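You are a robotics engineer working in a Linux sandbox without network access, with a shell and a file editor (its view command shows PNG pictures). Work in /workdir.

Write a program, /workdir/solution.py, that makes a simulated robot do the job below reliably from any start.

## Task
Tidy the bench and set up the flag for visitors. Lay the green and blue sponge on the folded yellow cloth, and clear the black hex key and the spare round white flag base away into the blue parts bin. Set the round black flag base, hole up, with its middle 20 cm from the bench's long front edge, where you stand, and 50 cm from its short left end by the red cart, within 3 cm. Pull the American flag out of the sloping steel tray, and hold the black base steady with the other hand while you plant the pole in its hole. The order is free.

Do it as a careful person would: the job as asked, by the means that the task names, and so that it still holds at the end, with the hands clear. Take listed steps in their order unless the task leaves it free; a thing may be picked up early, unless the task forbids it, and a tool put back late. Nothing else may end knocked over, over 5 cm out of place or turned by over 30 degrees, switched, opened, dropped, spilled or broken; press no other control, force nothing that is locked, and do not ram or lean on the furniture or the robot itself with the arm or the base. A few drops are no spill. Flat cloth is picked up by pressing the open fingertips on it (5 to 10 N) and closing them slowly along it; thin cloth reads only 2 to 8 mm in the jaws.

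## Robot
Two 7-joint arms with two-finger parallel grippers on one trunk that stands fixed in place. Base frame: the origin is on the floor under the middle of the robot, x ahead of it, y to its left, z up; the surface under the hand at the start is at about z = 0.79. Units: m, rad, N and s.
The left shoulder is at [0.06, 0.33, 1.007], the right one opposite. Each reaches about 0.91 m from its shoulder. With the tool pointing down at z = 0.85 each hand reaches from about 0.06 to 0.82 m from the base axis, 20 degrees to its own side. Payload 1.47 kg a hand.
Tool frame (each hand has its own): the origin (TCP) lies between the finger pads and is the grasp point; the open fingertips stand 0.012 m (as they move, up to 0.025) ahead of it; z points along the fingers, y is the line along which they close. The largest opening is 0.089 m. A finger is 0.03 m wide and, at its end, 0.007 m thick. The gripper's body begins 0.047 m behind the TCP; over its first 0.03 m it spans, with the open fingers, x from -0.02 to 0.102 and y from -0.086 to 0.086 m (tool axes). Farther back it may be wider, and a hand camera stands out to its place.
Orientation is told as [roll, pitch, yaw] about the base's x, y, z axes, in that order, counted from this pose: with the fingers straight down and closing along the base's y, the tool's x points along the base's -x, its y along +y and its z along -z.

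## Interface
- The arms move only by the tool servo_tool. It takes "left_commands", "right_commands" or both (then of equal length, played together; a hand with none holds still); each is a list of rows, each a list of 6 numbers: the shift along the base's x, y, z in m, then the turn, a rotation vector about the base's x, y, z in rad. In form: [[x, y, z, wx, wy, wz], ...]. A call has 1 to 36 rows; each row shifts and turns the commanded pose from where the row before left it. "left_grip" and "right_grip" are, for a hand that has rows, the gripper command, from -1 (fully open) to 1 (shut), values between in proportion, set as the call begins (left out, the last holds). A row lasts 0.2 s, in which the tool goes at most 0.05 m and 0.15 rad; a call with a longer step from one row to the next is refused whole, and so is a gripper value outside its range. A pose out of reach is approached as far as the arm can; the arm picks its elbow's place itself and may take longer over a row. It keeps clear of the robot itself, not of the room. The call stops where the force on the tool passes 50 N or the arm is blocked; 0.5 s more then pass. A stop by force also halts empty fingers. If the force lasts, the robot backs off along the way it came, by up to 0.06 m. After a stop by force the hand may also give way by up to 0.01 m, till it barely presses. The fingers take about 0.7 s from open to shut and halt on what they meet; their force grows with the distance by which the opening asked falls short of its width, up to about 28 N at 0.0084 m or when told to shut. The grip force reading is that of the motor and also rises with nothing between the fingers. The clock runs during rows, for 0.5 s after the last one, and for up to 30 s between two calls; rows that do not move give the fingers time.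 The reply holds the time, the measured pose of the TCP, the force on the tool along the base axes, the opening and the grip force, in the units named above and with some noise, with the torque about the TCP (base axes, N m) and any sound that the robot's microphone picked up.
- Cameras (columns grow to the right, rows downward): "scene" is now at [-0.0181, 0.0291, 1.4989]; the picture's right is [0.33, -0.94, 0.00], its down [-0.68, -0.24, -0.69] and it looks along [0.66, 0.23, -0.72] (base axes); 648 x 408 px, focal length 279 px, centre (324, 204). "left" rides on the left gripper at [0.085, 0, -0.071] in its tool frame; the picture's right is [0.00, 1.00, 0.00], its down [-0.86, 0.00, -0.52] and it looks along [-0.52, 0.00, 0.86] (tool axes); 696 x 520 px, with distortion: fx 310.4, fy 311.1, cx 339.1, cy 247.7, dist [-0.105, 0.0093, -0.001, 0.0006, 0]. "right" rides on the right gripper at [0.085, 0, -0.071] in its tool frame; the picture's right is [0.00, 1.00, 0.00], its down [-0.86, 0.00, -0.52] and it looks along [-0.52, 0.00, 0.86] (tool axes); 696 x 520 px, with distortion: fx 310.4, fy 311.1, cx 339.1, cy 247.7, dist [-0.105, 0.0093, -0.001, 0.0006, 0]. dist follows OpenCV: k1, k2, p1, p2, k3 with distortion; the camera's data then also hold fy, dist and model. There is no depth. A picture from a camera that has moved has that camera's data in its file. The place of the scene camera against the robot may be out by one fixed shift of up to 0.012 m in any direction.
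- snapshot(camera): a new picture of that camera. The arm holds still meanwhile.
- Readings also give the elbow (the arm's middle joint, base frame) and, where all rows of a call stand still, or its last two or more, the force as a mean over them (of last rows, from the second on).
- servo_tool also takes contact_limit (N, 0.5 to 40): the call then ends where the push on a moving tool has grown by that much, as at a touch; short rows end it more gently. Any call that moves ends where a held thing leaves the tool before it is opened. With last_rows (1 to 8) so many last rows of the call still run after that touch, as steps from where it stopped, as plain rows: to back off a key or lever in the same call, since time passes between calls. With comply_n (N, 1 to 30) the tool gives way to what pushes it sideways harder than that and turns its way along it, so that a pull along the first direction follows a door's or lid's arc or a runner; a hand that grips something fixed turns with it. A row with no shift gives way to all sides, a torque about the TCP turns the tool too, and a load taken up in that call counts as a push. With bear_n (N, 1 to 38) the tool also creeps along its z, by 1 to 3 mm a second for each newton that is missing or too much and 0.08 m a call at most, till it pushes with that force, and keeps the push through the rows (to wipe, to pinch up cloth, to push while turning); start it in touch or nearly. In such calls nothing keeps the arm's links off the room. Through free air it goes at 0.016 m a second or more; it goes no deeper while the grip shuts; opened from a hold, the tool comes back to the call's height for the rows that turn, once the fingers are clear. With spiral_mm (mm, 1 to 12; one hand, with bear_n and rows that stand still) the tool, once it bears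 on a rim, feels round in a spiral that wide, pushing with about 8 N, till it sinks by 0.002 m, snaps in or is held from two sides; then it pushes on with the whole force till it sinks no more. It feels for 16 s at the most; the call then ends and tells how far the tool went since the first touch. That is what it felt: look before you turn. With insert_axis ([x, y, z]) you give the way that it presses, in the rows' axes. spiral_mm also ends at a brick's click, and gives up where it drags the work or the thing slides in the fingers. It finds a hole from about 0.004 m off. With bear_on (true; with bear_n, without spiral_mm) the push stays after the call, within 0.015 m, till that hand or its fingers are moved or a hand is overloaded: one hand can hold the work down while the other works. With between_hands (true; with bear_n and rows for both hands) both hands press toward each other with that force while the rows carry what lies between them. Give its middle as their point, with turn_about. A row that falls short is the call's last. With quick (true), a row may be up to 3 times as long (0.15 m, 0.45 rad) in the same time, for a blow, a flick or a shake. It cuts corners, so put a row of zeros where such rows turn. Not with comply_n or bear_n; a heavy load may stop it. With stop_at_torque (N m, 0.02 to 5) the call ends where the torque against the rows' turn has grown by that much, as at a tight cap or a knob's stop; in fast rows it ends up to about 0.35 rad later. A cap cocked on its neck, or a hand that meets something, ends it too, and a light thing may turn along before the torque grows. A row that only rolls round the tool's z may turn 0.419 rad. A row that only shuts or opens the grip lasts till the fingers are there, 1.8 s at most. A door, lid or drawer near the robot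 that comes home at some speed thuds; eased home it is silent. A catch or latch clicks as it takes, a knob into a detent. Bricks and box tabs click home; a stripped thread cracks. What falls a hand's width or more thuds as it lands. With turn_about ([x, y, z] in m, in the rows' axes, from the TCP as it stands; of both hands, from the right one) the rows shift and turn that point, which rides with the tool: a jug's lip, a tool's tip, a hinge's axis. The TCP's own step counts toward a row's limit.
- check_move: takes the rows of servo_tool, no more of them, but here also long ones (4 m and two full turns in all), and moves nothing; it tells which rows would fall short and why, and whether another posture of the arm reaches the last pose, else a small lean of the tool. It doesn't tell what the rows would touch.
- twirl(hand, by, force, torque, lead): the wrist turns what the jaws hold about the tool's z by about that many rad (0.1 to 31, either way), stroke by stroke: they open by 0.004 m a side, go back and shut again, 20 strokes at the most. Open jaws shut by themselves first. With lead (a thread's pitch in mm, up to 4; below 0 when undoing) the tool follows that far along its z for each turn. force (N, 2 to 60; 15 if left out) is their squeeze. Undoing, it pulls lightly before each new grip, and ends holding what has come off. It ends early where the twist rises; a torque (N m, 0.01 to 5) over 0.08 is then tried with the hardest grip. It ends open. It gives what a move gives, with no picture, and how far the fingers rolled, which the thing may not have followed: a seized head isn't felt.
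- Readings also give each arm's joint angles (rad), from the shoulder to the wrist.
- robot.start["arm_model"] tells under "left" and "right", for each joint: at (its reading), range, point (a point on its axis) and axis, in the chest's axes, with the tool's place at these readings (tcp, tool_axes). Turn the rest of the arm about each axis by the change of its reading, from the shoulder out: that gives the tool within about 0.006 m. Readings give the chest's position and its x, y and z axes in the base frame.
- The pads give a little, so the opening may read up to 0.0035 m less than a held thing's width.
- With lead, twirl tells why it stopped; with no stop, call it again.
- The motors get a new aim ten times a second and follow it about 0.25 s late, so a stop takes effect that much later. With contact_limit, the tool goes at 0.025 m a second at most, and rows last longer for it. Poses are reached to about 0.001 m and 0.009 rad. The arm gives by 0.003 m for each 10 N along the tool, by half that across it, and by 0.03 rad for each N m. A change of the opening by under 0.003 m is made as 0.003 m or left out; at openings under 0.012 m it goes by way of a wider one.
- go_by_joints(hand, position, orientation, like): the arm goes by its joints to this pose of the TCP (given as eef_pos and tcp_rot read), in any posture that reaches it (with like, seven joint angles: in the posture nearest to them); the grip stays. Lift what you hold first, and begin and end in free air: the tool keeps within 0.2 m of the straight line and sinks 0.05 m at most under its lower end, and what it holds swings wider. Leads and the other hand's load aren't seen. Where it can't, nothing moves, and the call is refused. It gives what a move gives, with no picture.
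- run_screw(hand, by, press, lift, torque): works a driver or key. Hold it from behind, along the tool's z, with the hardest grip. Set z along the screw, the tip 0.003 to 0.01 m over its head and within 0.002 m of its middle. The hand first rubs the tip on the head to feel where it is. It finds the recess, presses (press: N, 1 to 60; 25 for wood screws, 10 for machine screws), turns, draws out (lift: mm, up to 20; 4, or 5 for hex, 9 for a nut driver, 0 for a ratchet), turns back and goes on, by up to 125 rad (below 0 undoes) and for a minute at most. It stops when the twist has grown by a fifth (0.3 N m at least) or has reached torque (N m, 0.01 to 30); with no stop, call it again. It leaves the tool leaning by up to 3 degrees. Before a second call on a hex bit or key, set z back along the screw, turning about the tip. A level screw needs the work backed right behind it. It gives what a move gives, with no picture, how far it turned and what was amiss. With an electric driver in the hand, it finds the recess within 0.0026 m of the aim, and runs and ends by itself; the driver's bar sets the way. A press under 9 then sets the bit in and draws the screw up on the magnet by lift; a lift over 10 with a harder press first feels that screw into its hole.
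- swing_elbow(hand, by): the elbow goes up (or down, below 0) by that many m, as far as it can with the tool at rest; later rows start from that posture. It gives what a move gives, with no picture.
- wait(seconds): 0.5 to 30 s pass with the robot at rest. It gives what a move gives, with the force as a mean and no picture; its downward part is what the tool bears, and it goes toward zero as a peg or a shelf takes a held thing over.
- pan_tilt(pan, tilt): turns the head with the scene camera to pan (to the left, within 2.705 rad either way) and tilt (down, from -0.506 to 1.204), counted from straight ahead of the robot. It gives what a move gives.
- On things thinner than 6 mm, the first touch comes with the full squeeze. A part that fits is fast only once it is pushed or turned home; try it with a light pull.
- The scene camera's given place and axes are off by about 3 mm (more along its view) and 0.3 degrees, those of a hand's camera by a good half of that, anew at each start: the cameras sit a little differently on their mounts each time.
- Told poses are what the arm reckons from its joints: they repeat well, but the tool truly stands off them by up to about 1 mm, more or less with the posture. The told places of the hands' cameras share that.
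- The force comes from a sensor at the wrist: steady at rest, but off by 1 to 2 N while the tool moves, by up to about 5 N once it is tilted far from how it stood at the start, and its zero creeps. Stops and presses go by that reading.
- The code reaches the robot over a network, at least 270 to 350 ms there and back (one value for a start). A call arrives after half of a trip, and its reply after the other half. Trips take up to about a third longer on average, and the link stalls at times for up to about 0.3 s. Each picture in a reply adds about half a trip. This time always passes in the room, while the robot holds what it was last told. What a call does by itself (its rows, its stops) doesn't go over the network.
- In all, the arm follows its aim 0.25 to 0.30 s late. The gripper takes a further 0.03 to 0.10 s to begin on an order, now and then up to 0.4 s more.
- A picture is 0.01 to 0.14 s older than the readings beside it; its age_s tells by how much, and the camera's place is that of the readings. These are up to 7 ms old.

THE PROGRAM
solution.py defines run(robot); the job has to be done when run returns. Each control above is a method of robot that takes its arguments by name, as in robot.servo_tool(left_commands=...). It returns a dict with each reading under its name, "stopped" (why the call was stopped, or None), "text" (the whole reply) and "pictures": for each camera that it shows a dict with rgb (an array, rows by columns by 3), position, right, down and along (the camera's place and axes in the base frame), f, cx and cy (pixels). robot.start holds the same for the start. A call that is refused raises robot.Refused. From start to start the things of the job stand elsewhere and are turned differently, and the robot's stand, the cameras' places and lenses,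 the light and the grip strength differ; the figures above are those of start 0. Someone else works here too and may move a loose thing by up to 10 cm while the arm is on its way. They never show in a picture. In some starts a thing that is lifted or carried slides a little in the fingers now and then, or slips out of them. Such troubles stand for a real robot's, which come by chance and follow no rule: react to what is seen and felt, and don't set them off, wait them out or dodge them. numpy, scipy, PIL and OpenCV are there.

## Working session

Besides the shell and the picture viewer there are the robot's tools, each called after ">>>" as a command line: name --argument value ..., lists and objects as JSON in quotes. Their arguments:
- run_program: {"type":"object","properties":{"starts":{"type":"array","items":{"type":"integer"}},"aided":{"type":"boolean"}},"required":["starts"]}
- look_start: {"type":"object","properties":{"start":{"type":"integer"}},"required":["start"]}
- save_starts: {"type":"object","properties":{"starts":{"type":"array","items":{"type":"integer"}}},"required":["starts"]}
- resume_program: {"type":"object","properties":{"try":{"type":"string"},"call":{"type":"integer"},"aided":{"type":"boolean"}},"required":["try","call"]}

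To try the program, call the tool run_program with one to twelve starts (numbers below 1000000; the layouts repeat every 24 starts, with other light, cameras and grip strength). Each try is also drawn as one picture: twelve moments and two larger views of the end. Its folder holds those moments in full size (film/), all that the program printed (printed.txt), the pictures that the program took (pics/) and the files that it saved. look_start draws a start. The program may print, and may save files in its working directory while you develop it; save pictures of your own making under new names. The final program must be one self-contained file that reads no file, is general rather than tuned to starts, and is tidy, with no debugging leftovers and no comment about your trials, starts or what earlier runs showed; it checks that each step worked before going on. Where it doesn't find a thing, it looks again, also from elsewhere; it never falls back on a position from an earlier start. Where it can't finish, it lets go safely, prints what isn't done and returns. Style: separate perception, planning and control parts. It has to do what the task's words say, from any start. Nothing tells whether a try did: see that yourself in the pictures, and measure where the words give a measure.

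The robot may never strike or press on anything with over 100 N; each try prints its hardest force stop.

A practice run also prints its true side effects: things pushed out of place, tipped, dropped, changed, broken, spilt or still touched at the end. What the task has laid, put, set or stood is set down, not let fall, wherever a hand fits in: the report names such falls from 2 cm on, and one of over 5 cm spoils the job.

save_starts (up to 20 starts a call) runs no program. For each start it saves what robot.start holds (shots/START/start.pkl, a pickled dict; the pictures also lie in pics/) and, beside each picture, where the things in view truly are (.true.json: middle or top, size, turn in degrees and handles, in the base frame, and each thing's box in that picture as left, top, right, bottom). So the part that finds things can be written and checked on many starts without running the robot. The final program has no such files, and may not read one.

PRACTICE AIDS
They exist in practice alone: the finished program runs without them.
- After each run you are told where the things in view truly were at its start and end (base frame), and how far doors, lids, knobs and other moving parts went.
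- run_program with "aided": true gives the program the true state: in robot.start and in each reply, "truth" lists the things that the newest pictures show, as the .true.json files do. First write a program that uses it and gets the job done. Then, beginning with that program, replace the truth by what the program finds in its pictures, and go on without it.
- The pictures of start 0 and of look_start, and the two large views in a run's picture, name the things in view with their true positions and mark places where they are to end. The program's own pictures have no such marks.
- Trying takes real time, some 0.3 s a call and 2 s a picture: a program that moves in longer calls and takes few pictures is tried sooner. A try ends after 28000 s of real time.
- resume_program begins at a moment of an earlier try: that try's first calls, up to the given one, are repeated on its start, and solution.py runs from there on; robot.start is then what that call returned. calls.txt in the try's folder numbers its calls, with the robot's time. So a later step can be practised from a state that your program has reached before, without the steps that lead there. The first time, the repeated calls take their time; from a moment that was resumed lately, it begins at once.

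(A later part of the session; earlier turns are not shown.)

```bash
cd /workdir; sed -n 400,770p src/p5_job.py
```

```text
            plane = side and sight_pole(self.close_view(side), guess, (0.035, 0.15), reach, lean)
            if plane is None:
                continue
            for earlier in reversed(planes):
                if abs(earlier[:3] @ plane[:3]) < 0.88:
                    return pole_in([earlier, plane], guess)
            planes.append(plane)
        return None

    def flag_outlooks(self, sights):
        """Points to look at, each with its bearings: all over the bench till stripes are seen, then those."""
        for spot in (GOAL_ON_BENCH, *LOOKOUTS):
            if not sights:
                yield self.scene.bench.to_base((*spot, 0)), ALL_ROUND
        for bearing in (-0.9, 0.9, -1.9, 1.9, 0.0, np.pi, -1.4, 1.4):
            if sights:
                yield find_stripes(sights[-3:]), [bearing]

    def search_flag(self):
        """Finds the fallen flag. Till then the arms keep above the height to which it may lean."""
        scene, known, sights = self.scene, self.scene.flag_solids, []
        scene.flag_solids = known + [scene.bench.to_base(LOW_OVER_BENCH)]
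        try:
            for target, bearings in self.flag_outlooks(sights):
                side = self.aim(target, self.free_hands(), bearings, (12, 25, -5), 0.43)
                sight = side and FlagSight(self.view(side), scene.bench)
                dev_log("stripes", bearings[:1], side, sight and sight.stripes)  #DEV
                if sight and sight.stripes is not None:
                    sights.append(sight)
                    pole = find_fallen_flag(sights[-3:])
                    if pole:
                        known, self.flag_left_tray = pole.parts(), True
                        return pole
            raise Mishap("the flag was not found")
        finally:
            scene.flag_solids = known

    def plan_planting(self, held, axes, near=None):
        """A stance for each hand at the base, clear of one another, for a pole held so in a hand with these axes."""
        place, arm = self.scene.places.get("black", Place(self.scene.goal())), self.body.arms["right"]
        hand, room = Hand(2 * POLE_RADIUS, held.spheres()[5:]), self.room("right", ("black", "flag"), True)
        plans = []
        for steadying in self.stances("right", Hand(BASE_OPENING), room, steadying_options(place), thorough=True):
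            if plans and steadying.cost > min(plan[0] for plan in plans):
                break
            right = whole_arm(arm, Hand(2 * BOSS_RADIUS), steadying.working_joints, steadying.point, steadying.axes)
            plantings = self.stances("left", hand, Room(self.scene.solids(("black", "flag")), right),
                                     planting_options(held, axes, place, steadying.target, room), near=near)
            plans += [(steadying.cost + planting.cost, steadying, planting) for planting in plantings[:1]]
        if not plans:
            raise Mishap("the hands can't both get at the base")
        return min(plans, key=lambda plan: plan[0])[1:]

    def pole_grasp(self, pole, options, opening):
        """The grasp on a pole from which the left arm best gets on to planting it; None if it reaches none."""
        _, planting = self.plan_planting(pole.into(options[0].point, options[0].axes), options[0].axes)
        grasps = self.stances("left", Hand(opening), self.room("left", ("flag",), True), options, near=planting.joints)
        return grasps[0] if grasps else None

    def approach_pole(self, side, pole, grasp, opening, span):
        """Brings a hand near the pole and looks at a span of it. Tells where the pole is, and the corrected grasp."""
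        dev_plan("pole", side, grasp)  #DEV
        self.go_to(side, grasp, opening)
        plane = sight_pole(self.close_view(side), pole, span, 0.012, 0.08)
        if plane is None:
            self.failed.append(grasp)
            raise Mishap("the pole is not where it seemed to be")
        seen, distance = pole_in([plane], pole), (grasp.point - pole.tip) @ pole.axis
        return seen, replace(grasp, point=grasp.point + seen.at(distance) - pole.at(distance))

    def pull_flag(self, pole):
        """Pulls the flag out of the tray along its pole, and takes it out from over the tray."""
        body, grasp = self.body, self.pole_grasp(pole, pole_options(pole), POLE_OPENING)
        if grasp is None:
            raise Mishap("the flag is out of reach")
        dev_pole("in tray", pole)  #DEV
        pole, grasp = self.approach_pole("left", pole, grasp, POLE_OPENING, (0.04, 0.14))
        if body.glide("left", grasp.point, step=0.004, limit=3):
            body.grip("left", 0.0)
            if body.grips("left") and body.width("left") < jaws_for("flag").widest:
                body.holds["left"] = pole.into(*body.pose("left"))
                if body.shift("left", pole.axis * 0.06, step=0.004, limit=12):
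                    self.scene.flag_solids, self.flag_left_tray = [], True
                    body.shift("left", -0.13 * heading(self.scene.bench.yaw), step=0.015)
                    return
        self.failed.append(grasp)
        body.let_go("left", POLE_OPENING)
        body.shift("left", grasp.back, step=0.01)
        raise Mishap("the pole could not be pulled out")

    def lift_flag(self, side, pole, grasp):
        """Picks the fallen flag up; one that leans steeply is drawn out along its pole."""
        body = self.body
        pole, grasp = self.approach_pole(side, pole, grasp, jaws_for("flag").meet, (0.005, 0.12))
        if not (self.descend(side, "flag", grasp) and self.close_on(side, "flag", grasp)):
            self.failed.append(grasp)
            body.glide(side, grasp.point + grasp.back)
            raise Mishap("the pole could not be picked up")
        body.holds[side], self.scene.flag_solids = pole.into(*body.pose(side)), []
        body.shift(side, 0.05 * (pole.axis if pole.axis[2] > 0.4 else UP), step=0.004, limit=10)

    def drag_flag(self, side, pole, stance):
        """Draws the lying flag by its cloth away from what keeps the fingers off its pole."""
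        dev_plan("drag", side, stance)  #DEV
        self.failed.append(stance)
        self.go_to(side, stance, 0.0)
        if self.body.glide(side, stance.point + UP * 0.012, step=0.004, limit=4):
            self.body.glide(side, stance.point - UP * 0.006, step=0.001, limit=4)
            self.body.shift(side, DRAG * pole.fly, step=0.004, limit=15)
        self.clear_hands()

    def best_hand(self, opening, options):
        """The free hand that takes one of the stances at the flag best, and that stance; or twice None."""
        choices = [(side, stance) for side in self.free_hands()
                   for stance in self.stances(side, Hand(opening), self.room(side, ("flag",), True), options)[:1]]
        return min(choices, key=lambda choice: choice[1].cost, default=(None, None))

    def recover_flag(self, pole):
        """Picks the fallen flag up. Where the left hand can't take it as it needs it, it is moved first."""
        opening = jaws_for("flag").meet
        grasp = self.pole_grasp(pole, lifting_options(pole, for_planting=True), opening)
        if grasp:
            self.lift_flag("left", pole, grasp)
            return self.rise("left")
        side, grasp = self.best_hand(opening, lifting_options(pole, for_planting=False))
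        if side:
            self.lift_flag(side, pole, grasp)
            return self.lay_flag_down()
        side, stance = self.best_hand(0.0, dragging_options(pole, self.scene.bench, self.room("left", ("flag",), True)))
        if side:
            return self.drag_flag(side, pole, stance)
        raise Mishap("no hand can get at the flag")

    def fetch_flag(self):
        """Goes for the flag: in the tray as long as it may be there, else on the bench."""
        pole = not self.flag_left_tray and self.find_pole(TOWARD_TRAY, self.scene.upright_in_tray(), 0.09, 0.25)
        if pole:
            self.scene.flag_solids = pole.parts()
            self.pull_flag(pole)
        else:
            self.recover_flag(self.search_flag())

    def held_pole(self):
        return self.body.holds["left"].out_of(*self.body.pose("left"))

    def measure_pole(self, reach, lean, with_end):
        """Corrects how the pole lies in the left hand, from a view of each hand's camera."""
        guess, views = self.held_pole(), [self.close_view(side) for side in SIDES]
        planes = [sight_pole(view, guess, (0.004, 0.07), reach, lean) for view in views]
        pole = None if any(plane is None for plane in planes) else pole_in(planes, guess)
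        if pole and with_end:
            pole = with_tip(views[1], pole)
        held = pole and pole.into(*self.body.pose("left"))
        dev_pole("held", pole or guess)  #DEV
        if not held or not sits_well(held):
            raise Skew("the pole does not sit in the hand as it should")
        self.body.holds["left"] = held
        if np.linalg.norm(pole.tip - guess.tip) > 0.015:
            raise Mishap("the pole has shifted in the hand")

    def steady_base(self, steadying):
        """Takes hold of the base, and on the way measures the pole that hovers over it."""
        body = self.body
        body.grip("right", BASE_OPENING)
        self.travel("right", steadying.joints)
        place = self.scene.places["black"]
        if self.check_place("right", "black", steadying) is None:
            raise Mishap("the black base has moved")
        self.scene.places["black"] = place
        self.move_tip(place.point + UP * (BOSS_HEIGHT + HOVER), step=0.015)
        self.measure_pole(0.03, 0.35, with_end=True)
        if body.glide("right", steadying.point, step=0.004, limit=4):
            body.grip("right", 0.0)
            if 0.012 < body.width("right") < 0.03:
                return
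        self.failed.append(steadying)
        raise Mishap("the black base could not be held")

    def sight_mouth(self, planting):
        """Draws the pole back, or tips it, till the left camera has the base in view. Tells where the hole opens."""
        place = expected = self.scene.places["black"]
        views = [self.close_view("right")]
        for slant in (SLANT, SLANT / 2):
            self.body.glide("left", *base_outlook(planting, place, slant), step=0.015)
            view = self.scene.masked("black", self.view("left"))
            dev_log("base in sight", view.sees(place.to_base(ring(DISC_RADIUS, 0, 24))))  #DEV
            if view.sees(place.to_base(ring(DISC_RADIUS, 0, 24))) > 0.2 + 0.3 * (slant == SLANT):
                views.append(view)
                break
        for reach in (0.014, 0.004):
            place = replace(place, point=nearest_in([sight_base(view, place, reach) for view in views], place.point))
        dev_seen(self, "black", place)  #DEV
        if place.distance(expected) > 0.015:
            raise Mishap("the black base is not where it was held")
        return place.point + UP * BOSS_HEIGHT

    def move_tip(self, point, **how):
        """Brings the pole's tip to a point, with the pole upright."""
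        held, axes = self.body.holds["left"], self.body.pose("left")[1]
        axes = align(axes @ held.axis, UP) @ axes
        return self.body.glide("left", point - axes @ held.tip, axes, **how)

    def feel_for_hole(self, mouth):
        """Taps the rim on both sides of the hole's likely place, so that the pole can't pass beside the boss,
        then round that place till the pole goes in. Tells the height of the rim; None if it failed."""
        guess, rim, doubt = HoleGuess(), mouth[2], 0.008
        aside = 0.004 * unit(self.body.pose("right")[1][:2, 2])
        for probe in [aside, -aside] + [None] * 12:
            self.move_tip(np.r_[mouth[:2] + (guess.best() if probe is None else probe), rim + doubt], step=0.002)
            self.body.shift("left", -UP * (2 * doubt + 0.003), step=0.001, limit=2)
            tip = self.held_pole().tip
            dev_log("tap", (tip - mouth) * 1e3)  #DEV
            if tip[2] < rim - doubt:
                return rim if probe is None else None
            guess.rule_out((tip - mouth)[:2])
            rim, doubt = tip[2], 0.003
            self.body.shift("left", UP * doubt)
        return None

    def insert(self, planting):
        """Lines the pole up over the hole by both cameras, and pushes it home."""
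        for _ in range(2):
            mouth = self.sight_mouth(planting)
            self.move_tip(mouth + UP * HOVER, step=0.015)
            if not self.move_tip(mouth + UP * 0.011, step=0.004, limit=3):
                break
            self.measure_pole(0.008, 0.12, with_end=False)
            rim = self.feel_for_hole(mouth)
            if rim is not None:
                home = not self.body.shift("left", -UP * HOLE_DEPTH, step=0.0015, limit=5)
                dev_log("depth", rim - self.held_pole().tip[2], home)  #DEV
                if home and rim - self.held_pole().tip[2] > 0.6 * HOLE_DEPTH:
                    return
            self.raise_pole(planting)
        self.failed.append(planting)
        raise Mishap("the pole did not go into the hole")

    def raise_pole(self, planting):
        rise = (planting.point + planting.back - self.body.pose("left")[0])[2]
        self.body.shift("left", UP * max(rise, 0), step=0.005)

    def leave_base(self, steadying):
        self.body.grip("right", BASE_OPENING)
        self.body.shift("right", steadying.back * (0.4, 0.4, 0.15), step=0.005)
        self.body.glide("right", steadying.point + steadying.back, step=0.015)

    def plant(self):
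        """Plants the held flag in the base and lets go of both. Tells how the pole was left."""
        body = self.body
        steadying, planting = self.plan_planting(body.holds["left"], body.pose("left")[1], body.joints("left"))
        dev_plan("steady", "right", steadying)  #DEV
        dev_plan("plant", "left", planting)  #DEV
        self.park("right")
        self.travel("left", planting.joints)
        try:
            self.steady_base(steadying)
            self.insert(planting)
            pole = self.held_pole()
            body.let_go("left", POLE_OPENING)
            body.shift("left", planting.back * (0.6, 0.6, 0.35), step=0.008)
            body.glide("left", planting.point + planting.back, step=0.015)
            self.scene.flag_solids = pole.parts()
            return pole
        finally:
            if body.holds["left"]:
                self.raise_pole(planting)
            if body.pose("right")[0][2] < steadying.point[2] + 0.06:
                self.leave_base(steadying)

    def flag_stands(self, pole):
        """Whether the pole, with the hands away from it, still stands as it was left."""
        seen = self.find_pole(TOWARD_BASE, pole, 0.02, 0.15)
        dev_pole("standing", seen or pole)  #DEV
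        return seen is not None and np.linalg.norm(seen.tip - pole.tip) < 0.015 and seen.axis[2] > 0.985

    def lay_flag_down(self):
        for side, hold in self.body.holds.items():
            if isinstance(hold, Pole):
                self.body.holds[side] = as_lying(hold)
        self.clear_hands()

    def set_up_flag(self):
        """Plants the flag. One that has fallen, or that twice sits badly in the hand, is taken up from the bench."""
        self.bring("black")
        skews = 0
        for _ in range(10):
            try:
                if self.body.holds["left"] is None:
                    self.fetch_flag()
                if self.body.holds["left"]:
                    self.bring("black")
                    if self.flag_stands(self.plant()):
                        return
            except Mishap as mishap:
                print(f"With the flag: {mishap}.")
                skews += isinstance(mishap, Skew)
                if skews == 2:
                    skews = 0
                    self.lay_flag_down()
                self.clear_hands()
        raise Mishap("too many tries failed")


class Job(Planter):
    """The whole job, and what is left undone of it."""

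    def __init__(self, robot):
        super().__init__(robot)
        self.undone = dict.fromkeys(TASKS, "it was not begun")

    def attempt(self, names):
        """Does those of these tasks that are still to do; a failed one doesn't stop the others."""
        for name in filter(self.undone.__contains__, names):
            try:
                self.set_up_flag() if name == "flag" else self.bring(name)
                del self.undone[name]
            except Exception as trouble:
                dev_trace(trouble)  #DEV
                self.undone[name] = str(trouble)
                self.make_safe()

    def give_up_loads(self):
        """The last resort: lowers what is still held till it meets something, and lets go."""
        for side in SIDES:
            point = self.body.pose(side)[0]
            if self.body.holds[side] and on_top(self.scene.bench, point, 0.03):
                self.body.shift(side, UP * (BENCH_Z - point[2]), step=0.004, limit=3)
                self.body.let_go(side, self.body.width(side) + 0.025)
                self.rise(side)

    def make_safe(self):
        """Frees the hands and takes them away from the bench, as far as that can be done."""
        for step in (self.lay_flag_down, self.give_up_loads, lambda: self.park("right"), lambda: self.park("left")):
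            try:
                step()
            except Exception as trouble:
                dev_trace(trouble)  #DEV
                print(f"In clearing the hands: {trouble}.")

    def inspect(self):
        """Looks at the cloth and the bin once more; what is no longer there is to be done again."""
        for name in ("sponge", "white"):
            side = name not in self.undone and self.aim(self.scene.places[name].point, SIDES)
            if side:
                view = self.view(side)
                self.review_supports(view)
                if self.scene.is_gone(name, view) or not self.scene.is_home(name):
                    del self.scene.places[name]
                    self.undone[name] = "it did not stay in its place"

    def work(self):
        self.survey()
        try:
            self.attempt(("sponge", "key", "black", "key", "white", "sponge", "key", "black", "flag"))
            self.inspect()
            self.attempt(("sponge", "white"))
        finally:
            self.make_safe()


def run(robot):
    job = Job(robot)
    try:
        job.work()
    except Exception as trouble:
        dev_trace(trouble)  #DEV
        print(f"Stopped: {trouble}.")
    for name, why in job.undone.items():
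        print(f"Not done: {TASKS[name]} ({why}).")
    if not job.undone:
        print("The bench is tidy and the flag stands.")
```

```bash
cd /workdir; sed -n 295,335p src/p3_planning.py; cat src/p1_shapes.py
```

```text
    hops = []
    for a, b in zip(path, path[1:]):
        points = arm.pose(np.linspace(a, b, 15))[0]
        stray = np.linalg.norm(points - np.linspace(points[0], points[-1], 15), axis=1).max()
        if stray > 0.12 or points[:, 2].min() < points[[0, -1], 2].min() - 0.03:
            hops += split_path(arm, [a, (a + b) / 2, b])
        else:
            hops.append(b)
    return hops


def cheapest_way(costs, first, is_last):
    """The cheapest chain of neighbouring cells through a grid of costs; None if there is none."""
    open_cells = {cell: cost for cell, cost in np.ndenumerate(costs) if np.isfinite(cost) and cell != first}
    queue = [(0.0, (first,))]
    while queue:
        total, trail = heapq.heappop(queue)
        if len(trail) > 1 and is_last(trail[-1]):
            return trail[1:]
        for cell in itertools.product(*((i - 1, i, i + 1) for i in trail[-1])):
            if cell in open_cells:
                length = sum(a != b for a, b in zip(cell, trail[-1])) ** 0.5
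                heapq.heappush(queue, (total + open_cells.pop(cell) + length, trail + (cell,)))
    return None


def low_route(arm, hand, room, bench, start, setting, floor):
    """Points and axes that take a load from the start to over a setting, round or over what stands between,
    close above the bench and away from its edges. At the height `floor` the load would rest on the bench."""
    (point, axes), cell, middle = start, 0.015, 7
    run, spin = (setting.point - point) * (1, 1, 0), turn_between(axes, setting.axes)
    shares = np.linspace(0, 1, 2 + int(max(np.linalg.norm(run) / cell, np.linalg.norm(spin) / 0.1)))
    asides, rises = np.arange(-middle, middle + 1) * cell, np.arange(2, 10) * cell
    points = (np.r_[point[:2], floor] + shares[:, None, None, None] * run
              + asides[:, None, None] * np.cross(UP, unit(run + 1e-9)) + rises[:, None] * UP)
    turned = np.broadcast_to((turn(shares[:, None] * spin) @ axes)[:, None, None], (*points.shape, 3))
    gaps = hand.gaps(room, points.reshape(-1, 3), turned.reshape(-1, 3, 3), True).reshape(points.shape[:3])
    stretch = arm.stretch(points, turned)
    costs = (20 * rises + 2 * np.abs(asides[:, None]) + crowding(gaps, 0.025) + 3 * ~on_top(bench, points, 0.05)
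             + 40 * np.maximum(stretch - 0.69, 0))
    tight = gaps < np.minimum(0.008, 0.15 * np.linalg.norm(points - point, axis=-1) - 0.002)
"""Tidy the bench and plant the flag with a two-armed robot.

The parts, in order: shapes (sizes of the things, the furniture and the hands), perception
(pictures to places), planning (places to arm postures and paths), control (guarded moves)
and the job itself. Lengths are in m, angles in rad, forces in N, all in the base frame.
"""
import copy
import heapq
import itertools
from dataclasses import dataclass, field, replace

import cv2
import numpy as np
from numpy.lib.stride_tricks import sliding_window_view
from scipy.spatial import ConvexHull
from scipy.spatial.transform import Rotation

# ======================================================================================
# Shapes
# ======================================================================================

BENCH_Z = 0.79
BENCH_DEPTH, BENCH_LENGTH = 0.76, 1.38
EDGE_TRIM = 0.004
GOAL_ON_BENCH = (0.20 + EDGE_TRIM, -0.50 - EDGE_TRIM)

SPONGE = (0.089, 0.060, 0.032)
CLOTH = (0.123, 0.123, 0.018)
BIN = (0.150, 0.100, 0.065)
BLOCK = (0.055, 0.075, 0.027)
SCALE = (0.215, 0.165, 0.022)
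PIN_HEIGHT = 0.105
KEY_LONG, KEY_SHORT, KEY_THICK = 0.0925, 0.0335, 0.005
DISC_RADIUS, DISC_THICK = 0.036, 0.005
BOSS_RADIUS, BOSS_HEIGHT = 0.009, 0.032
HOLE_DEPTH = 0.025
POLE_LENGTH, POLE_BARE, POLE_RADIUS = 0.278, 0.151, 0.0025
POLE_GRIP = 0.10
FULL_OPENING = 0.089
CAMERA_AT = np.array([0.085, 0.0, -0.071])

UP = np.array([0.0, 0.0, 1.0])
TOOL_DOWN = np.diag([-1.0, 1.0, -1.0])
SIDES = ("left", "right")
HOMES = {"sponge": "cloth", "key": "bin", "white": "bin", "black": None}
THIN = ("key", "flag")
SUPPORTS = {"cloth": (CLOTH[2],), "bin": (0.004, 0.014, 0.024)}


def unit(v):
    v = np.asarray(v, float)
    return v / np.linalg.norm(v, axis=-1, keepdims=True)


def turn(vector):
    return Rotation.from_rotvec(vector).as_matrix()


def turn_between(start, end):
    """Rotation vector that takes the axes `start` to the axes `end`."""
    return Rotation.from_matrix(end @ np.swapaxes(start, -1, -2)).as_rotvec()


def align(a, b):
    """Shortest rotation that takes the direction a to the direction b."""
    axis = np.cross(a, b)
    size = np.linalg.norm(axis)
    return turn(axis / size * np.arctan2(size, a @ b)) if size > 1e-9 else np.eye(3)


def heading(angle):
    return np.array([np.cos(angle), np.sin(angle), 0.0])


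def wrap(angle, period=2 * np.pi):
    return (angle + period / 2) % period - period / 2


def tool_axes(yaw, pitch=0.0, roll=0.0):
    """Fingers down, the camera behind them along the heading yaw; pitch swings them ahead."""
    return turn(UP * yaw) @ turn([0, -pitch, 0]) @ turn([roll, 0, 0]) @ TOOL_DOWN


def box(xs, ys, zs):
    return np.array(list(itertools.product(xs, ys, zs)), float)


def block(size):
    return box((-size[0] / 2, size[0] / 2), (-size[1] / 2, size[1] / 2), (0, size[2]))


def ring(radius, z, count=12):
    a = np.arange(count) * 2 * np.pi / count
    return np.c_[radius * np.cos(a), radius * np.sin(a), np.full(count, z)]


def half_spaces(points):
    return np.unique(ConvexHull(points).equations.round(5), axis=0)


@dataclass
class Place:
    """Where a thing lies: the point under its middle, its turn, and how well it was seen."""
    point: np.ndarray
    yaw: float = 0.0
    quality: float = 1.0
    form: object = None

    def to_base(self, local):
        return np.asarray(local, float) @ turn(UP * self.yaw).T + self.point

    def to_local(self, points):
        return (np.asarray(points, float) - self.point) @ turn(UP * self.yaw)

    def distance(self, other):
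        return float(np.linalg.norm((self.point - other.point)[:2]))


@dataclass
class Pole:
    """The flag's pole: its bare end, the direction from there to the flag, and the side to which that flies."""
    tip: np.ndarray
    axis: np.ndarray
    fly: np.ndarray

    @classmethod
    def lying(cls, place):
        """The pole level, with the spot at which it is gripped over a place."""
        return cls(place.to_base((-POLE_GRIP, 0, POLE_RADIUS)), heading(place.yaw), heading(place.yaw + np.pi / 2))

    def at(self, distance):
        return self.tip + np.multiply.outer(distance, self.axis)

    def out_of(self, point, axes):
        """The pole, given in a tool's frame, in the base frame."""
        return Pole(axes @ self.tip + point, axes @ self.axis, axes @ self.fly)

    def into(self, point, axes):
        return Pole((self.tip - point) @ axes, self.axis @ axes, self.fly @ axes)

    def spheres(self):
        along = np.linspace(0.004, POLE_LENGTH, 24)
        return np.c_[self.at(along), np.where(along > POLE_BARE, 0.012, 0.004)]

    def parts(self):
        """The convex parts of the pole and of the room that its cloth may take."""
        hem = [self.at(height) + 0.12 * turn(self.axis * a) @ self.fly
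               for height in (0.09, 0.2) for a in (-0.65, 0, 0.65)]
        cores = self.at(np.array([0, POLE_LENGTH])), np.vstack([self.at(np.array([POLE_BARE, POLE_LENGTH])), hem])
        return [(core[:, None] + box(*[(-0.004, 0.004)] * 3)).reshape(-1, 3) for core in cores]


# Convex parts in each thing's own frame. The bin's low front wall is at its +x end.
BIN_WALLS = [box((-0.075, 0.075), (0.045, 0.050), (0, BIN[2])),
             box((-0.075, 0.075), (-0.050, -0.045), (0, BIN[2])),
             box((-0.075, -0.061), (-0.050, 0.050), (0, BIN[2])),
             box((0.069, 0.075), (-0.050, 0.050), (0, 0.035))]
BASE_PARTS = [np.vstack([ring(DISC_RADIUS, 0), ring(DISC_RADIUS, DISC_THICK + 0.002)]),
              np.vstack([ring(0.013, DISC_THICK, 8), ring(BOSS_RADIUS, BOSS_HEIGHT, 8)])]
PARTS = {"sponge": [block(SPONGE)], "cloth": [block(CLOTH)], "bin": BIN_WALLS,
         "white": BASE_PARTS, "black": BASE_PARTS, "scale": [block(SCALE)],
         "block": [block(BLOCK), box((0.006, 0.028), (-0.036, 0.036), (0, PIN_HEIGHT))]}

# Fixed furniture in the bench's frame: the origin is its front left corner, x runs from
# the front edge to the back and y to the left, so the top lies at negative y.
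TRAY = [np.vstack([box((0.440, 0.78), (-0.285,), (0, 0.205)),
                   box((0.440, 0.78), (0.135,), (0, 0.095))]),
        np.array([(x, y, z + dz) for dz in (0, 0.038) for x, y, z in (
            (0.441, -0.27, 0.143), (0.443, -0.317, 0.156), (0.487, -0.375, 0.171),
            (0.71, -0.44, 0.190), (0.78, -0.39, 0.176), (0.78, -0.27, 0.143))])]
SURROUNDS = [box((0.50, 0.78), (-0.2, 0.135), (0, 0.25)),
             box((0.35, 0.85), (0.0, 0.45), (0, 0.06)),
             box((0.35, 0.78), (-1.20, -0.88), (0, 0.13)),
             box((0.22, 0.78), (-1.45, -1.17), (0, 0.33))]
OVER_TRAY = box((0.43, 0.58), (-0.33, -0.08), (0.14, 0.46))
LOW_OVER_BENCH = box((0.0, 0.6), (-0.9, 0.0), (0.0, 0.21))
TRAY_TOP_CORNER, TRAY_NORMAL, TRAY_FLY = (0.48, -0.275, 0.155), (0.0, 0.259, 0.966), (0.8, 0.6, 0.0)

# The robot's own stand and head, in the base frame.
TRUNK = [box((-0.15, 0.17), (-0.45, 0.45), (0.0, 0.76)), box((-0.10, 0.06), (-0.07, 0.11), (0.7, 1.58)),
         box((-0.01, 0.13), (0.26, 0.40), (0.7, 0.88)), box((-0.01, 0.13), (-0.40, -0.26), (0.7, 0.88))]


def parts_of(name, place, margin=0.0):
    """The convex parts of a thing where it lies, each widened by the margin."""
    if name == "sponge":
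        parts = [block(place.form)]
    elif name == "key":
        half, thick = KEY_LONG / 2, KEY_THICK / 2
        parts = [box((-half, half), (-thick, thick), (0, KEY_THICK)),
                 box((half - thick, half + thick), (0, place.form * KEY_SHORT), (0, KEY_THICK))]
    else:
        parts = PARTS[name]
    if margin:
        parts = [(part[:, None] + ring(margin, 0, 4)).reshape(-1, 3) for part in parts]
    return [place.to_base(part) for part in parts]


def fingertip(opening):
    """How far the fingertips stand ahead of the TCP."""
    return float(np.interp(opening, (0, 0.022, 0.044, 0.067, 0.089),
                           (0.0245, 0.0252, 0.0235, 0.0194, 0.0123)))


def finger_spheres(opening):
    tip, half = fingertip(opening), opening / 2
    spheres = []
    for s in (-1, 1):
        spheres += [(x, s * (half + 0.003), tip - 0.004, 0.004) for x in (-0.011, 0, 0.011)]
        spheres += [(x, s * (half + 0.006), tip - back, 0.007)
                    for x in (-0.008, 0.008) for back in (0.015, 0.030)]
    return np.array(spheres)


def palm_spheres(opening):
    """Links, body, camera and flange of a hand, as rows of x, y, z and radius."""
    tip = fingertip(opening)
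    joint = np.array([opening / 2 + 0.009, tip - 0.044])
    knuckle = np.array([np.interp(opening, (0, 0.044, 0.089), (0.045, 0.064, 0.078)),
                        tip - np.interp(opening, (0, 0.044, 0.089), (0.064, 0.071, 0.077))])
    links = [joint + t * (knuckle - joint) for t in (0, 0.33, 0.67, 1)]
    spheres = [(0, s * y, z, 0.009) for s in (-1, 1) for y, z in links]
    spheres += [(x, y, -0.058, 0.012) for x in (-0.009, 0.019) for y in np.linspace(-0.04, 0.04, 5)]
    spheres += [(0.004, y, -0.078, 0.029) for y in (-0.026, 0, 0.026)]
    spheres += [(0.001, y, z, r) for y in (-0.014, 0.014) for z, r in ((-0.105, 0.035), (-0.135, 0.038))]
    spheres += [(0, 0, -0.175, 0.044), (0, 0.046, -0.162, 0.013), (0, -0.046, -0.162, 0.013),
                (-0.042, 0, -0.091, 0.018), (-0.042, 0, -0.108, 0.018),
                (0.055, 0, -0.107, 0.009), (0.091, 0, -0.080, 0.019)]
    return np.array(spheres)


def carry(spheres, point, axes):
    """Spheres given in a tool's frame, in the base frame."""
    return np.c_[spheres[:, :3] @ axes.T + point, spheres[:, 3]]
```

```bash
cd /workdir; sed -n 1,370p src/p2_perception.py
```

```text
# ======================================================================================
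# Perception
# ======================================================================================

class View:
    """One picture with its camera, and which of its pixels nothing is known to hide."""
    COARSE = 4

    def __init__(self, picture, spheres=(), solids=()):
        self.rgb = np.asarray(picture["rgb"], np.float32)
        self.position = np.asarray(picture["position"], float)
        u, _, vt = np.linalg.svd(np.array([picture[k] for k in ("right", "down", "along")], float))
        self.axes = u @ vt
        self.focal = np.array([picture["f"], picture.get("fy", picture["f"])], float)
        self.centre = np.array([picture["cx"], picture["cy"]], float) - 0.5
        self.dist = np.array(picture.get("dist", np.zeros(5)), float)
        rows, cols = (np.arange(n // self.COARSE) * self.COARSE + 1.5 for n in self.rgb.shape[:2])
        self.coarse_rays = self.rays(np.stack(np.meshgrid(cols, rows), -1))
        self.clear = np.ones(self.coarse_rays.shape[:2], bool)
        self.hide(spheres, solids)
        self.tone, self.glare = None, None

    def distort(self, xy):
        k1, k2, p1, p2, k3 = self.dist
        x, y = xy[..., 0], xy[..., 1]
        r2 = x * x + y * y
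        gain = 1 + r2 * (k1 + r2 * (k2 + r2 * k3))
        return np.stack([x * gain + 2 * p1 * x * y + p2 * (r2 + 2 * x * x),
                         y * gain + p1 * (r2 + 2 * y * y) + 2 * p2 * x * y], -1)

    def rays(self, pixels):
        seen = (np.asarray(pixels, float) - self.centre) / self.focal
        xy = seen.copy()
        for _ in range(15):
            xy += seen - self.distort(xy)
        return unit(np.concatenate([xy, np.ones_like(xy[..., :1])], -1) @ self.axes)

    def project(self, points):
        local = (np.asarray(points, float) - self.position) @ self.axes.T
        xy = np.clip(local[..., :2] / np.maximum(local[..., 2:], 1e-3), -3, 3)
        pixels = self.distort(xy) * self.focal + self.centre
        return np.where(local[..., 2:] > 1e-3, pixels, -1e3)

    def cast(self, points, z):
        """Where the lines of sight through these points meet the level z."""
        sight = np.asarray(points, float) - self.position
        return self.position + sight * (z - self.position[2]) / np.minimum(sight[..., 2:], -1e-4)

    def hide(self, spheres=(), solids=()):
        for sphere in spheres:
            to = sphere[:3] - self.position
            if to @ to > sphere[3] ** 2:
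                self.clear &= self.coarse_rays @ to < np.sqrt(to @ to - sphere[3] ** 2)
        for planes in solids:
            rate = self.coarse_rays @ planes[:, :3].T + 1e-9
            hit = -(planes[:, :3] @ self.position + planes[:, 3]) / rate
            enter = np.where(rate < 0, hit, 0).max(-1)
            self.clear &= enter > np.where(rate > 0, hit, np.inf).min(-1)

    def behind(self, solids):
        """A copy in which these solids, too, hide what lies behind them."""
        other = copy.copy(self)
        other.clear = self.clear.copy()
        other.hide(solids=solids)
        return other

    def balance(self, on_bench):
        """Sets tone: log brightness, redness and blueness of each pixel against the bench;
        and glare: the brightness from which on a pixel is washed out."""
        tone = np.log(self.rgb + 8)
        tone = np.stack([tone.mean(-1), tone[..., 0] - tone[..., 1], tone[..., 2] - tone[..., 1]], -1)
        small = cv2.resize(tone, self.clear.shape[::-1], interpolation=cv2.INTER_AREA)
        grey = (self.clear & (np.abs(small[..., 1] - 0.02) < 0.16) & (np.abs(small[..., 2] + 0.08) < 0.2)
                & (small[..., 0] < np.log(185)))
        top = grey & on_bench(self.cast(self.position + self.coarse_rays, BENCH_Z))
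        chosen = top if top.sum() > 150 else grey
        neutral = np.median(small[chosen], axis=0) if chosen.any() else np.float32((4.6, 0, -0.08))
        self.tone, self.glare = tone - neutral, np.log(230) - neutral[0]
        return self

    def sample(self, points):
        """Tone at a sheet (rows, columns, 3) of points, and which of them are in sight."""
        pixels = self.project(points).astype(np.float32)
        tone = cv2.remap(self.tone, pixels, None, cv2.INTER_LINEAR, borderMode=cv2.BORDER_REPLICATE)
        clear = cv2.remap(self.clear.astype(np.uint8), (pixels - 1.5) / self.COARSE, None, cv2.INTER_NEAREST)
        return tone, clear > 0

    def sees(self, points):
        return float(self.sample(np.reshape(points, (1, -1, 3)))[1].mean())


class Sheet:
    """A picture laid onto a plane, whose two axes run along the rows and the columns."""

    def __init__(self, view, corner, axes, size, step):
        self.view, self.corner, self.axes, self.step = view, corner, np.array(axes, float), step
        rows, cols = (np.arange(0, length, step) for length in size)
        self.points = corner + rows[:, None, None] * self.axes[0] + cols[None, :, None] * self.axes[1]
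        tone, self.clear = view.sample(self.points)
        self.light, self.red, self.blue = (np.ascontiguousarray(tone[..., i]) for i in range(3))
        self.tint = cv2.blur(self.blue - self.red, (3, 3))

    @classmethod
    def level(cls, view, area, z, step):
        """The level z over an area, without the parts that are seen too flatly."""
        sheet = cls(view, np.r_[area[0][:2], z], np.eye(3)[:2], area[1][:2] - area[0][:2], step)
        sheet.clear &= unit(view.position - sheet.points)[..., 2] > 0.3
        return sheet

    @classmethod
    def facing(cls, view, middle, along, size, step):
        """A plane through a point that holds the direction `along` and faces the camera."""
        axes = np.array([unit(along), unit(np.cross(along, middle - view.position))])
        return cls(view, middle - np.array(size) / 2 @ axes, axes, size, step)

    def cells(self, points):
        """Row and column in which points appear."""
        normal = np.cross(*self.axes)
        depth = (self.corner - self.view.position) @ normal
        sight = np.asarray(points, float) - self.view.position
        hits = self.view.position + sight / np.maximum(sight @ normal / depth, 0.05)[..., None]
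        return (hits - self.corner) @ self.axes.T / self.step

    def read(self, layer, points):
        """Interpolated values of a layer of a level sheet, at any array of x and y."""
        cells = ((points - self.corner[:2]) / self.step).astype(np.float32)
        flat = cells.reshape(-1, 2)[:, ::-1]
        padded = np.pad(flat, ((0, -len(flat) % 1024), (0, 0))).reshape(-1, 1024, 2)
        values = cv2.remap(layer.astype(np.float32), padded, None, cv2.INTER_LINEAR, borderValue=np.nan)
        return values.ravel()[:len(flat)].reshape(cells.shape[:-1])

    def outline(self, parts):
        """Mask of what the convex parts cover."""
        mask = np.zeros(self.clear.shape, np.uint8)
        for part in parts:
            cells = np.clip(self.cells(part)[:, ::-1], -3000, 3000)
            cv2.fillConvexPoly(mask, cv2.convexHull(np.round(cells * 16).astype(np.int32)), 1, shift=4)
        return mask > 0

    def blobs(self, mask, least_area):
        """Middles of the patches of a mask, the largest first."""
        mask = cv2.morphologyEx(mask.astype(np.uint8), cv2.MORPH_OPEN, square(3))
        _, _, stats, middles = cv2.connectedComponentsWithStats(mask)
        order = 1 + np.argsort(-stats[1:, cv2.CC_STAT_AREA])
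        return [self.corner + middles[i][::-1] * self.step @ self.axes for i in order
                if stats[i, cv2.CC_STAT_AREA] * self.step ** 2 >= least_area]

    def over(self, bench, margin=0.0):
        """Which cells have the bench's top behind them."""
        return on_top(bench, self.view.cast(self.points, BENCH_Z), margin)


def around(point, reach):
    return np.asarray(point[:2]) - reach, np.asarray(point[:2]) + reach


def widen(area, by):
    return area[0] - by, area[1] + by


def within(area, points):
    return np.all((points[..., :2] >= area[0]) & (points[..., :2] <= area[1]), -1)


def ramp(values, low, high):
    return np.clip((values - low) / (high - low), 0, 1)


def square(side):
    return np.ones((side, side), np.uint8)


def narrow_peaks(layer, width):
    """How far a layer rises over its surroundings, in features of less than this many cells across."""
    return cv2.morphologyEx(layer, cv2.MORPH_TOPHAT, cv2.getStructuringElement(cv2.MORPH_ELLIPSE, (width, width)))


def mean_seen(values, least):
    """Mean along the last axis of the values that aren't nan, filled up with zeros to the least count."""
    return np.nansum(values, -1) / np.maximum(np.isfinite(values).sum(-1), least)


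def climb(score, start, steps, halvings, moves=25):
    """Pattern search for the highest score."""
    best, steps = np.array(start, float), np.array(steps, float)
    top = score(best)
    for _ in range(halvings + 1):
        for _ in range(moves):
            tries = best + np.vstack([np.diag(steps), -np.diag(steps)])
            scores = [score(t) for t in tries]
            if max(scores) <= top:
                break
            best, top = tries[int(np.argmax(scores))], max(scores)
        steps /= 2
    return best, top


def on_top(bench, points, margin=0.0):
    local = bench.to_local(points)
    return ((local[..., 0] > margin) & (local[..., 0] < BENCH_DEPTH - margin)
            & (local[..., 1] < -margin) & (local[..., 1] > margin - BENCH_LENGTH))


def work_area(bench):
    corners = bench.to_base(box((-0.07, 0.74), (0.07, -1.0), (0,)))
    return corners.min(0)[:2], corners.max(0)[:2]


def find_bench(views):
    """The bench's front left corner and its turn, from where its grey top gives way to floor."""
    sheets = [Sheet.level(view, np.array([(0.0, -0.7), (1.0, 1.15)]), BENCH_Z, 0.002) for view in views]
    rims = []
    for sheet in sheets:
        red, blue = (cv2.blur(layer, (3, 3)) for layer in (sheet.red, sheet.blue))
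        top = (np.abs(red) < 0.09) & (np.abs(blue) < 0.12) & (np.abs(sheet.light) < 0.6) & sheet.clear
        rims.append((sheet, top, ((blue > 0.2) | (red > 0.3)) & sheet.clear))

    def edge_points(outward):
        shift = tuple(int(n) for n in -np.array(outward))
        found = []
        for sheet, top, beyond in rims:
            inside = np.all([np.roll(top, [-k * n for n in shift], (0, 1)) for k in (4, 8, 14, 22)], 0)
            outside = np.all([np.roll(beyond, [k * n for n in shift], (0, 1)) for k in (1, 3, 5)], 0)
            found.append(sheet.points[inside & outside & ~beyond][:, :2])
        return np.vstack(found)

    def strongest_line(points, angles):
        bins = np.arange(-1.5, 1.5, 0.002)
        votes = [np.convolve(np.histogram(points @ heading(a)[:2], bins)[0], np.ones(5), "same") for a in angles]
        i, j = np.unravel_index(np.argmax(votes), np.shape(votes))
        offsets = points @ heading(angles[i])[:2]
        near = np.abs(offsets - bins[j]) < 0.008
        return angles[i], offsets[near]

    yaw, front = strongest_line(edge_points((-1, 0)), np.radians(np.arange(-20, 20.1, 0.25)))
    _, left = strongest_line(edge_points((0, 1)), [yaw + np.pi / 2])
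    if len(front) < 100 or len(left) < 50:
        return None
    corner = (np.median(front) + 0.002) * heading(yaw) + (np.median(left) - 0.002) * heading(yaw + np.pi / 2)
    return Place(corner + UP * BENCH_Z, yaw)


def is_yellow(sheet):
    washed_out = (sheet.blue < -0.08) & (sheet.light > sheet.view.glare - 0.2)
    strong = (sheet.blue < -0.6) | (sheet.blue < -0.2) & (sheet.light > 0.15)
    return (strong | washed_out) & (sheet.red < -0.25 * sheet.blue - 0.03) & (sheet.red > -0.3)


def is_wood(sheet):
    return (sheet.blue < -0.14) & (sheet.red > -0.1 * sheet.blue) & (sheet.red < 0.55) & (sheet.light > -0.35)


def is_slate(sheet):
    return (cv2.blur(sheet.blue - 0.3 * sheet.light, (3, 3)) > 0.1) & (sheet.blue < 0.3) & (sheet.red > -0.15)


def is_red(sheet):
    return (sheet.red > 0.45) & (sheet.blue > -0.3)


def is_green(sheet):
    return (sheet.red < -0.17) & (sheet.blue < 0.08)


def is_blue(sheet):
    return (sheet.blue > 0.25) & (sheet.red < -0.12)


def is_sponge(sheet):
    return is_green(sheet) | (sheet.red < -0.2)


def plain_votes(colour):
    return lambda sheet, bench: colour(sheet) * 2.0 - 1


def cloth_votes(sheet, bench):
    return np.where(is_yellow(sheet), 1.0, is_sponge(sheet) * sheet.over(bench) - 1.0)


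def bin_votes(sheet, bench):
    carpet = ~sheet.over(bench, 0.004) & is_blue(sheet) & (sheet.blue < 0.56)
    return np.where(carpet | (sheet.light > 0.55), 0.0, is_blue(sheet) * 2.0 - 1)


def sponge_votes(sheet, bench):
    carpet = ~sheet.over(bench, 0.004) & is_blue(sheet)
    return np.where(carpet, 0.0, is_sponge(sheet) * 2.0 - 1)


@dataclass
class ColouredFinder:
    """Finds a thing by laying its outline on votes: 1 for it, -1 against it, 0 unknown."""
    colour: object
    votes: object
    shapes: dict
    least_area: float
    yaws: object
    least_quality: float
    least_rating: float = 0.6

    def fit(self, view, bench, start, yaws, step):
        """The best place near `start`; its quality is the agreement, given with the share in sight."""
        parts = self.shapes[start.form]
        corners = np.vstack(parts)
        middle = start.point + UP * corners[:, 2].max() / 2
        size = 2 * np.linalg.norm(corners, axis=1).max() + 0.1
        sheet = Sheet.facing(view, middle, np.cross(middle - view.position, view.axes[0]), (size, size), 0.0015)
        votes = self.votes(sheet, bench) * sheet.clear

        def place_at(state):
            return replace(start, point=np.r_[state[:2], start.point[2]], yaw=state[2])

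        def mask(state):
            return sheet.outline([place_at(state).to_base(part) for part in parts])

        def score(state):
            return float(votes[mask(state)].sum())

        states = sorted(((*start.point[:2], yaw) for yaw in yaws), key=score, reverse=True)
        fits = [climb(score, state, (step, step, 12 * step), 3, 25 if len(yaws) > 1 else 1) for state in states[:4]]
        state = max(fits, key=lambda fit: fit[1])[0]
        inside = mask(state)
        rim = (cv2.dilate(inside.astype(np.uint8), square(13)) > 0) & ~inside
        agree, against = (votes[inside] > 0).sum(), (votes[inside] < 0).sum() + (votes[rim] > 0).sum()
        in_sight = (votes[inside] != 0).mean() if inside.any() else 0.0
        return replace(place_at(state), quality=agree / max(agree + against, 1)), in_sight

    def find(self, view, bench, area, z):
        height = np.vstack(next(iter(self.shapes.values())))[:, 2].max()
        sheet = Sheet.level(view, area, z + height / 2, 0.003)
        best = None
        for seed in sheet.blobs(self.colour(sheet) & sheet.clear & sheet.over(bench), self.least_area)[:3]:
            for rank, form in enumerate(self.shapes):
                place, in_sight = self.fit(view, bench, Place(np.r_[seed[:2], z], form=form),
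                                           bench.yaw + np.array(self.yaws), 0.008)
                place.quality *= min(1.0, 1.3 * in_sight) - 0.05 * bool(rank)
                if best is None or place.quality > best.quality:
                    best = place
                if place.quality > 0.85:
                    break
        return best

    def rate(self, view, bench, place):
        fitted, in_sight = self.fit(view, bench, place, [place.yaw], 0.003)
        return fitted.quality if in_sight > 0.15 else None


@dataclass
class DiscFinder:
    """Finds a flag base as a circle along which `strength` is greater inside than outside."""
    strength: object
    contrast: float
    least_quality: float
    least_rating: float = 0.33

    def rings(self, sheet, layer, centres, offsets):
        """The layer, in units of the least contrast, along circles that lie so far outside the rim."""
        circle = ring(1, 0, 32)[:, :2]
        return [sheet.read(layer, centres[..., None, :] + (DISC_RADIUS + r) * circle) / self.contrast for r in offsets]

    def search(self, view, bench, area, z, least_seen):
        step = 0.001 if np.ptp(area, axis=0).max() < 0.4 else 0.0015
        sheet = Sheet.level(view, widen(area, 0.05), z + DISC_THICK / 2, step)
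        layer = np.where(sheet.clear, cv2.blur(self.strength(sheet), (3, 3)), np.nan)

        def score(centres):
            *inside, near, far = self.rings(sheet, layer, centres, (-0.0035, -0.0015, 0.0005, 0.005, 0.011))
            shading = 1.3 * np.fmax(near - far, 0)
            return mean_seen(np.clip(np.max(inside, 0) - near - shading, -1, 1), least_seen)
```

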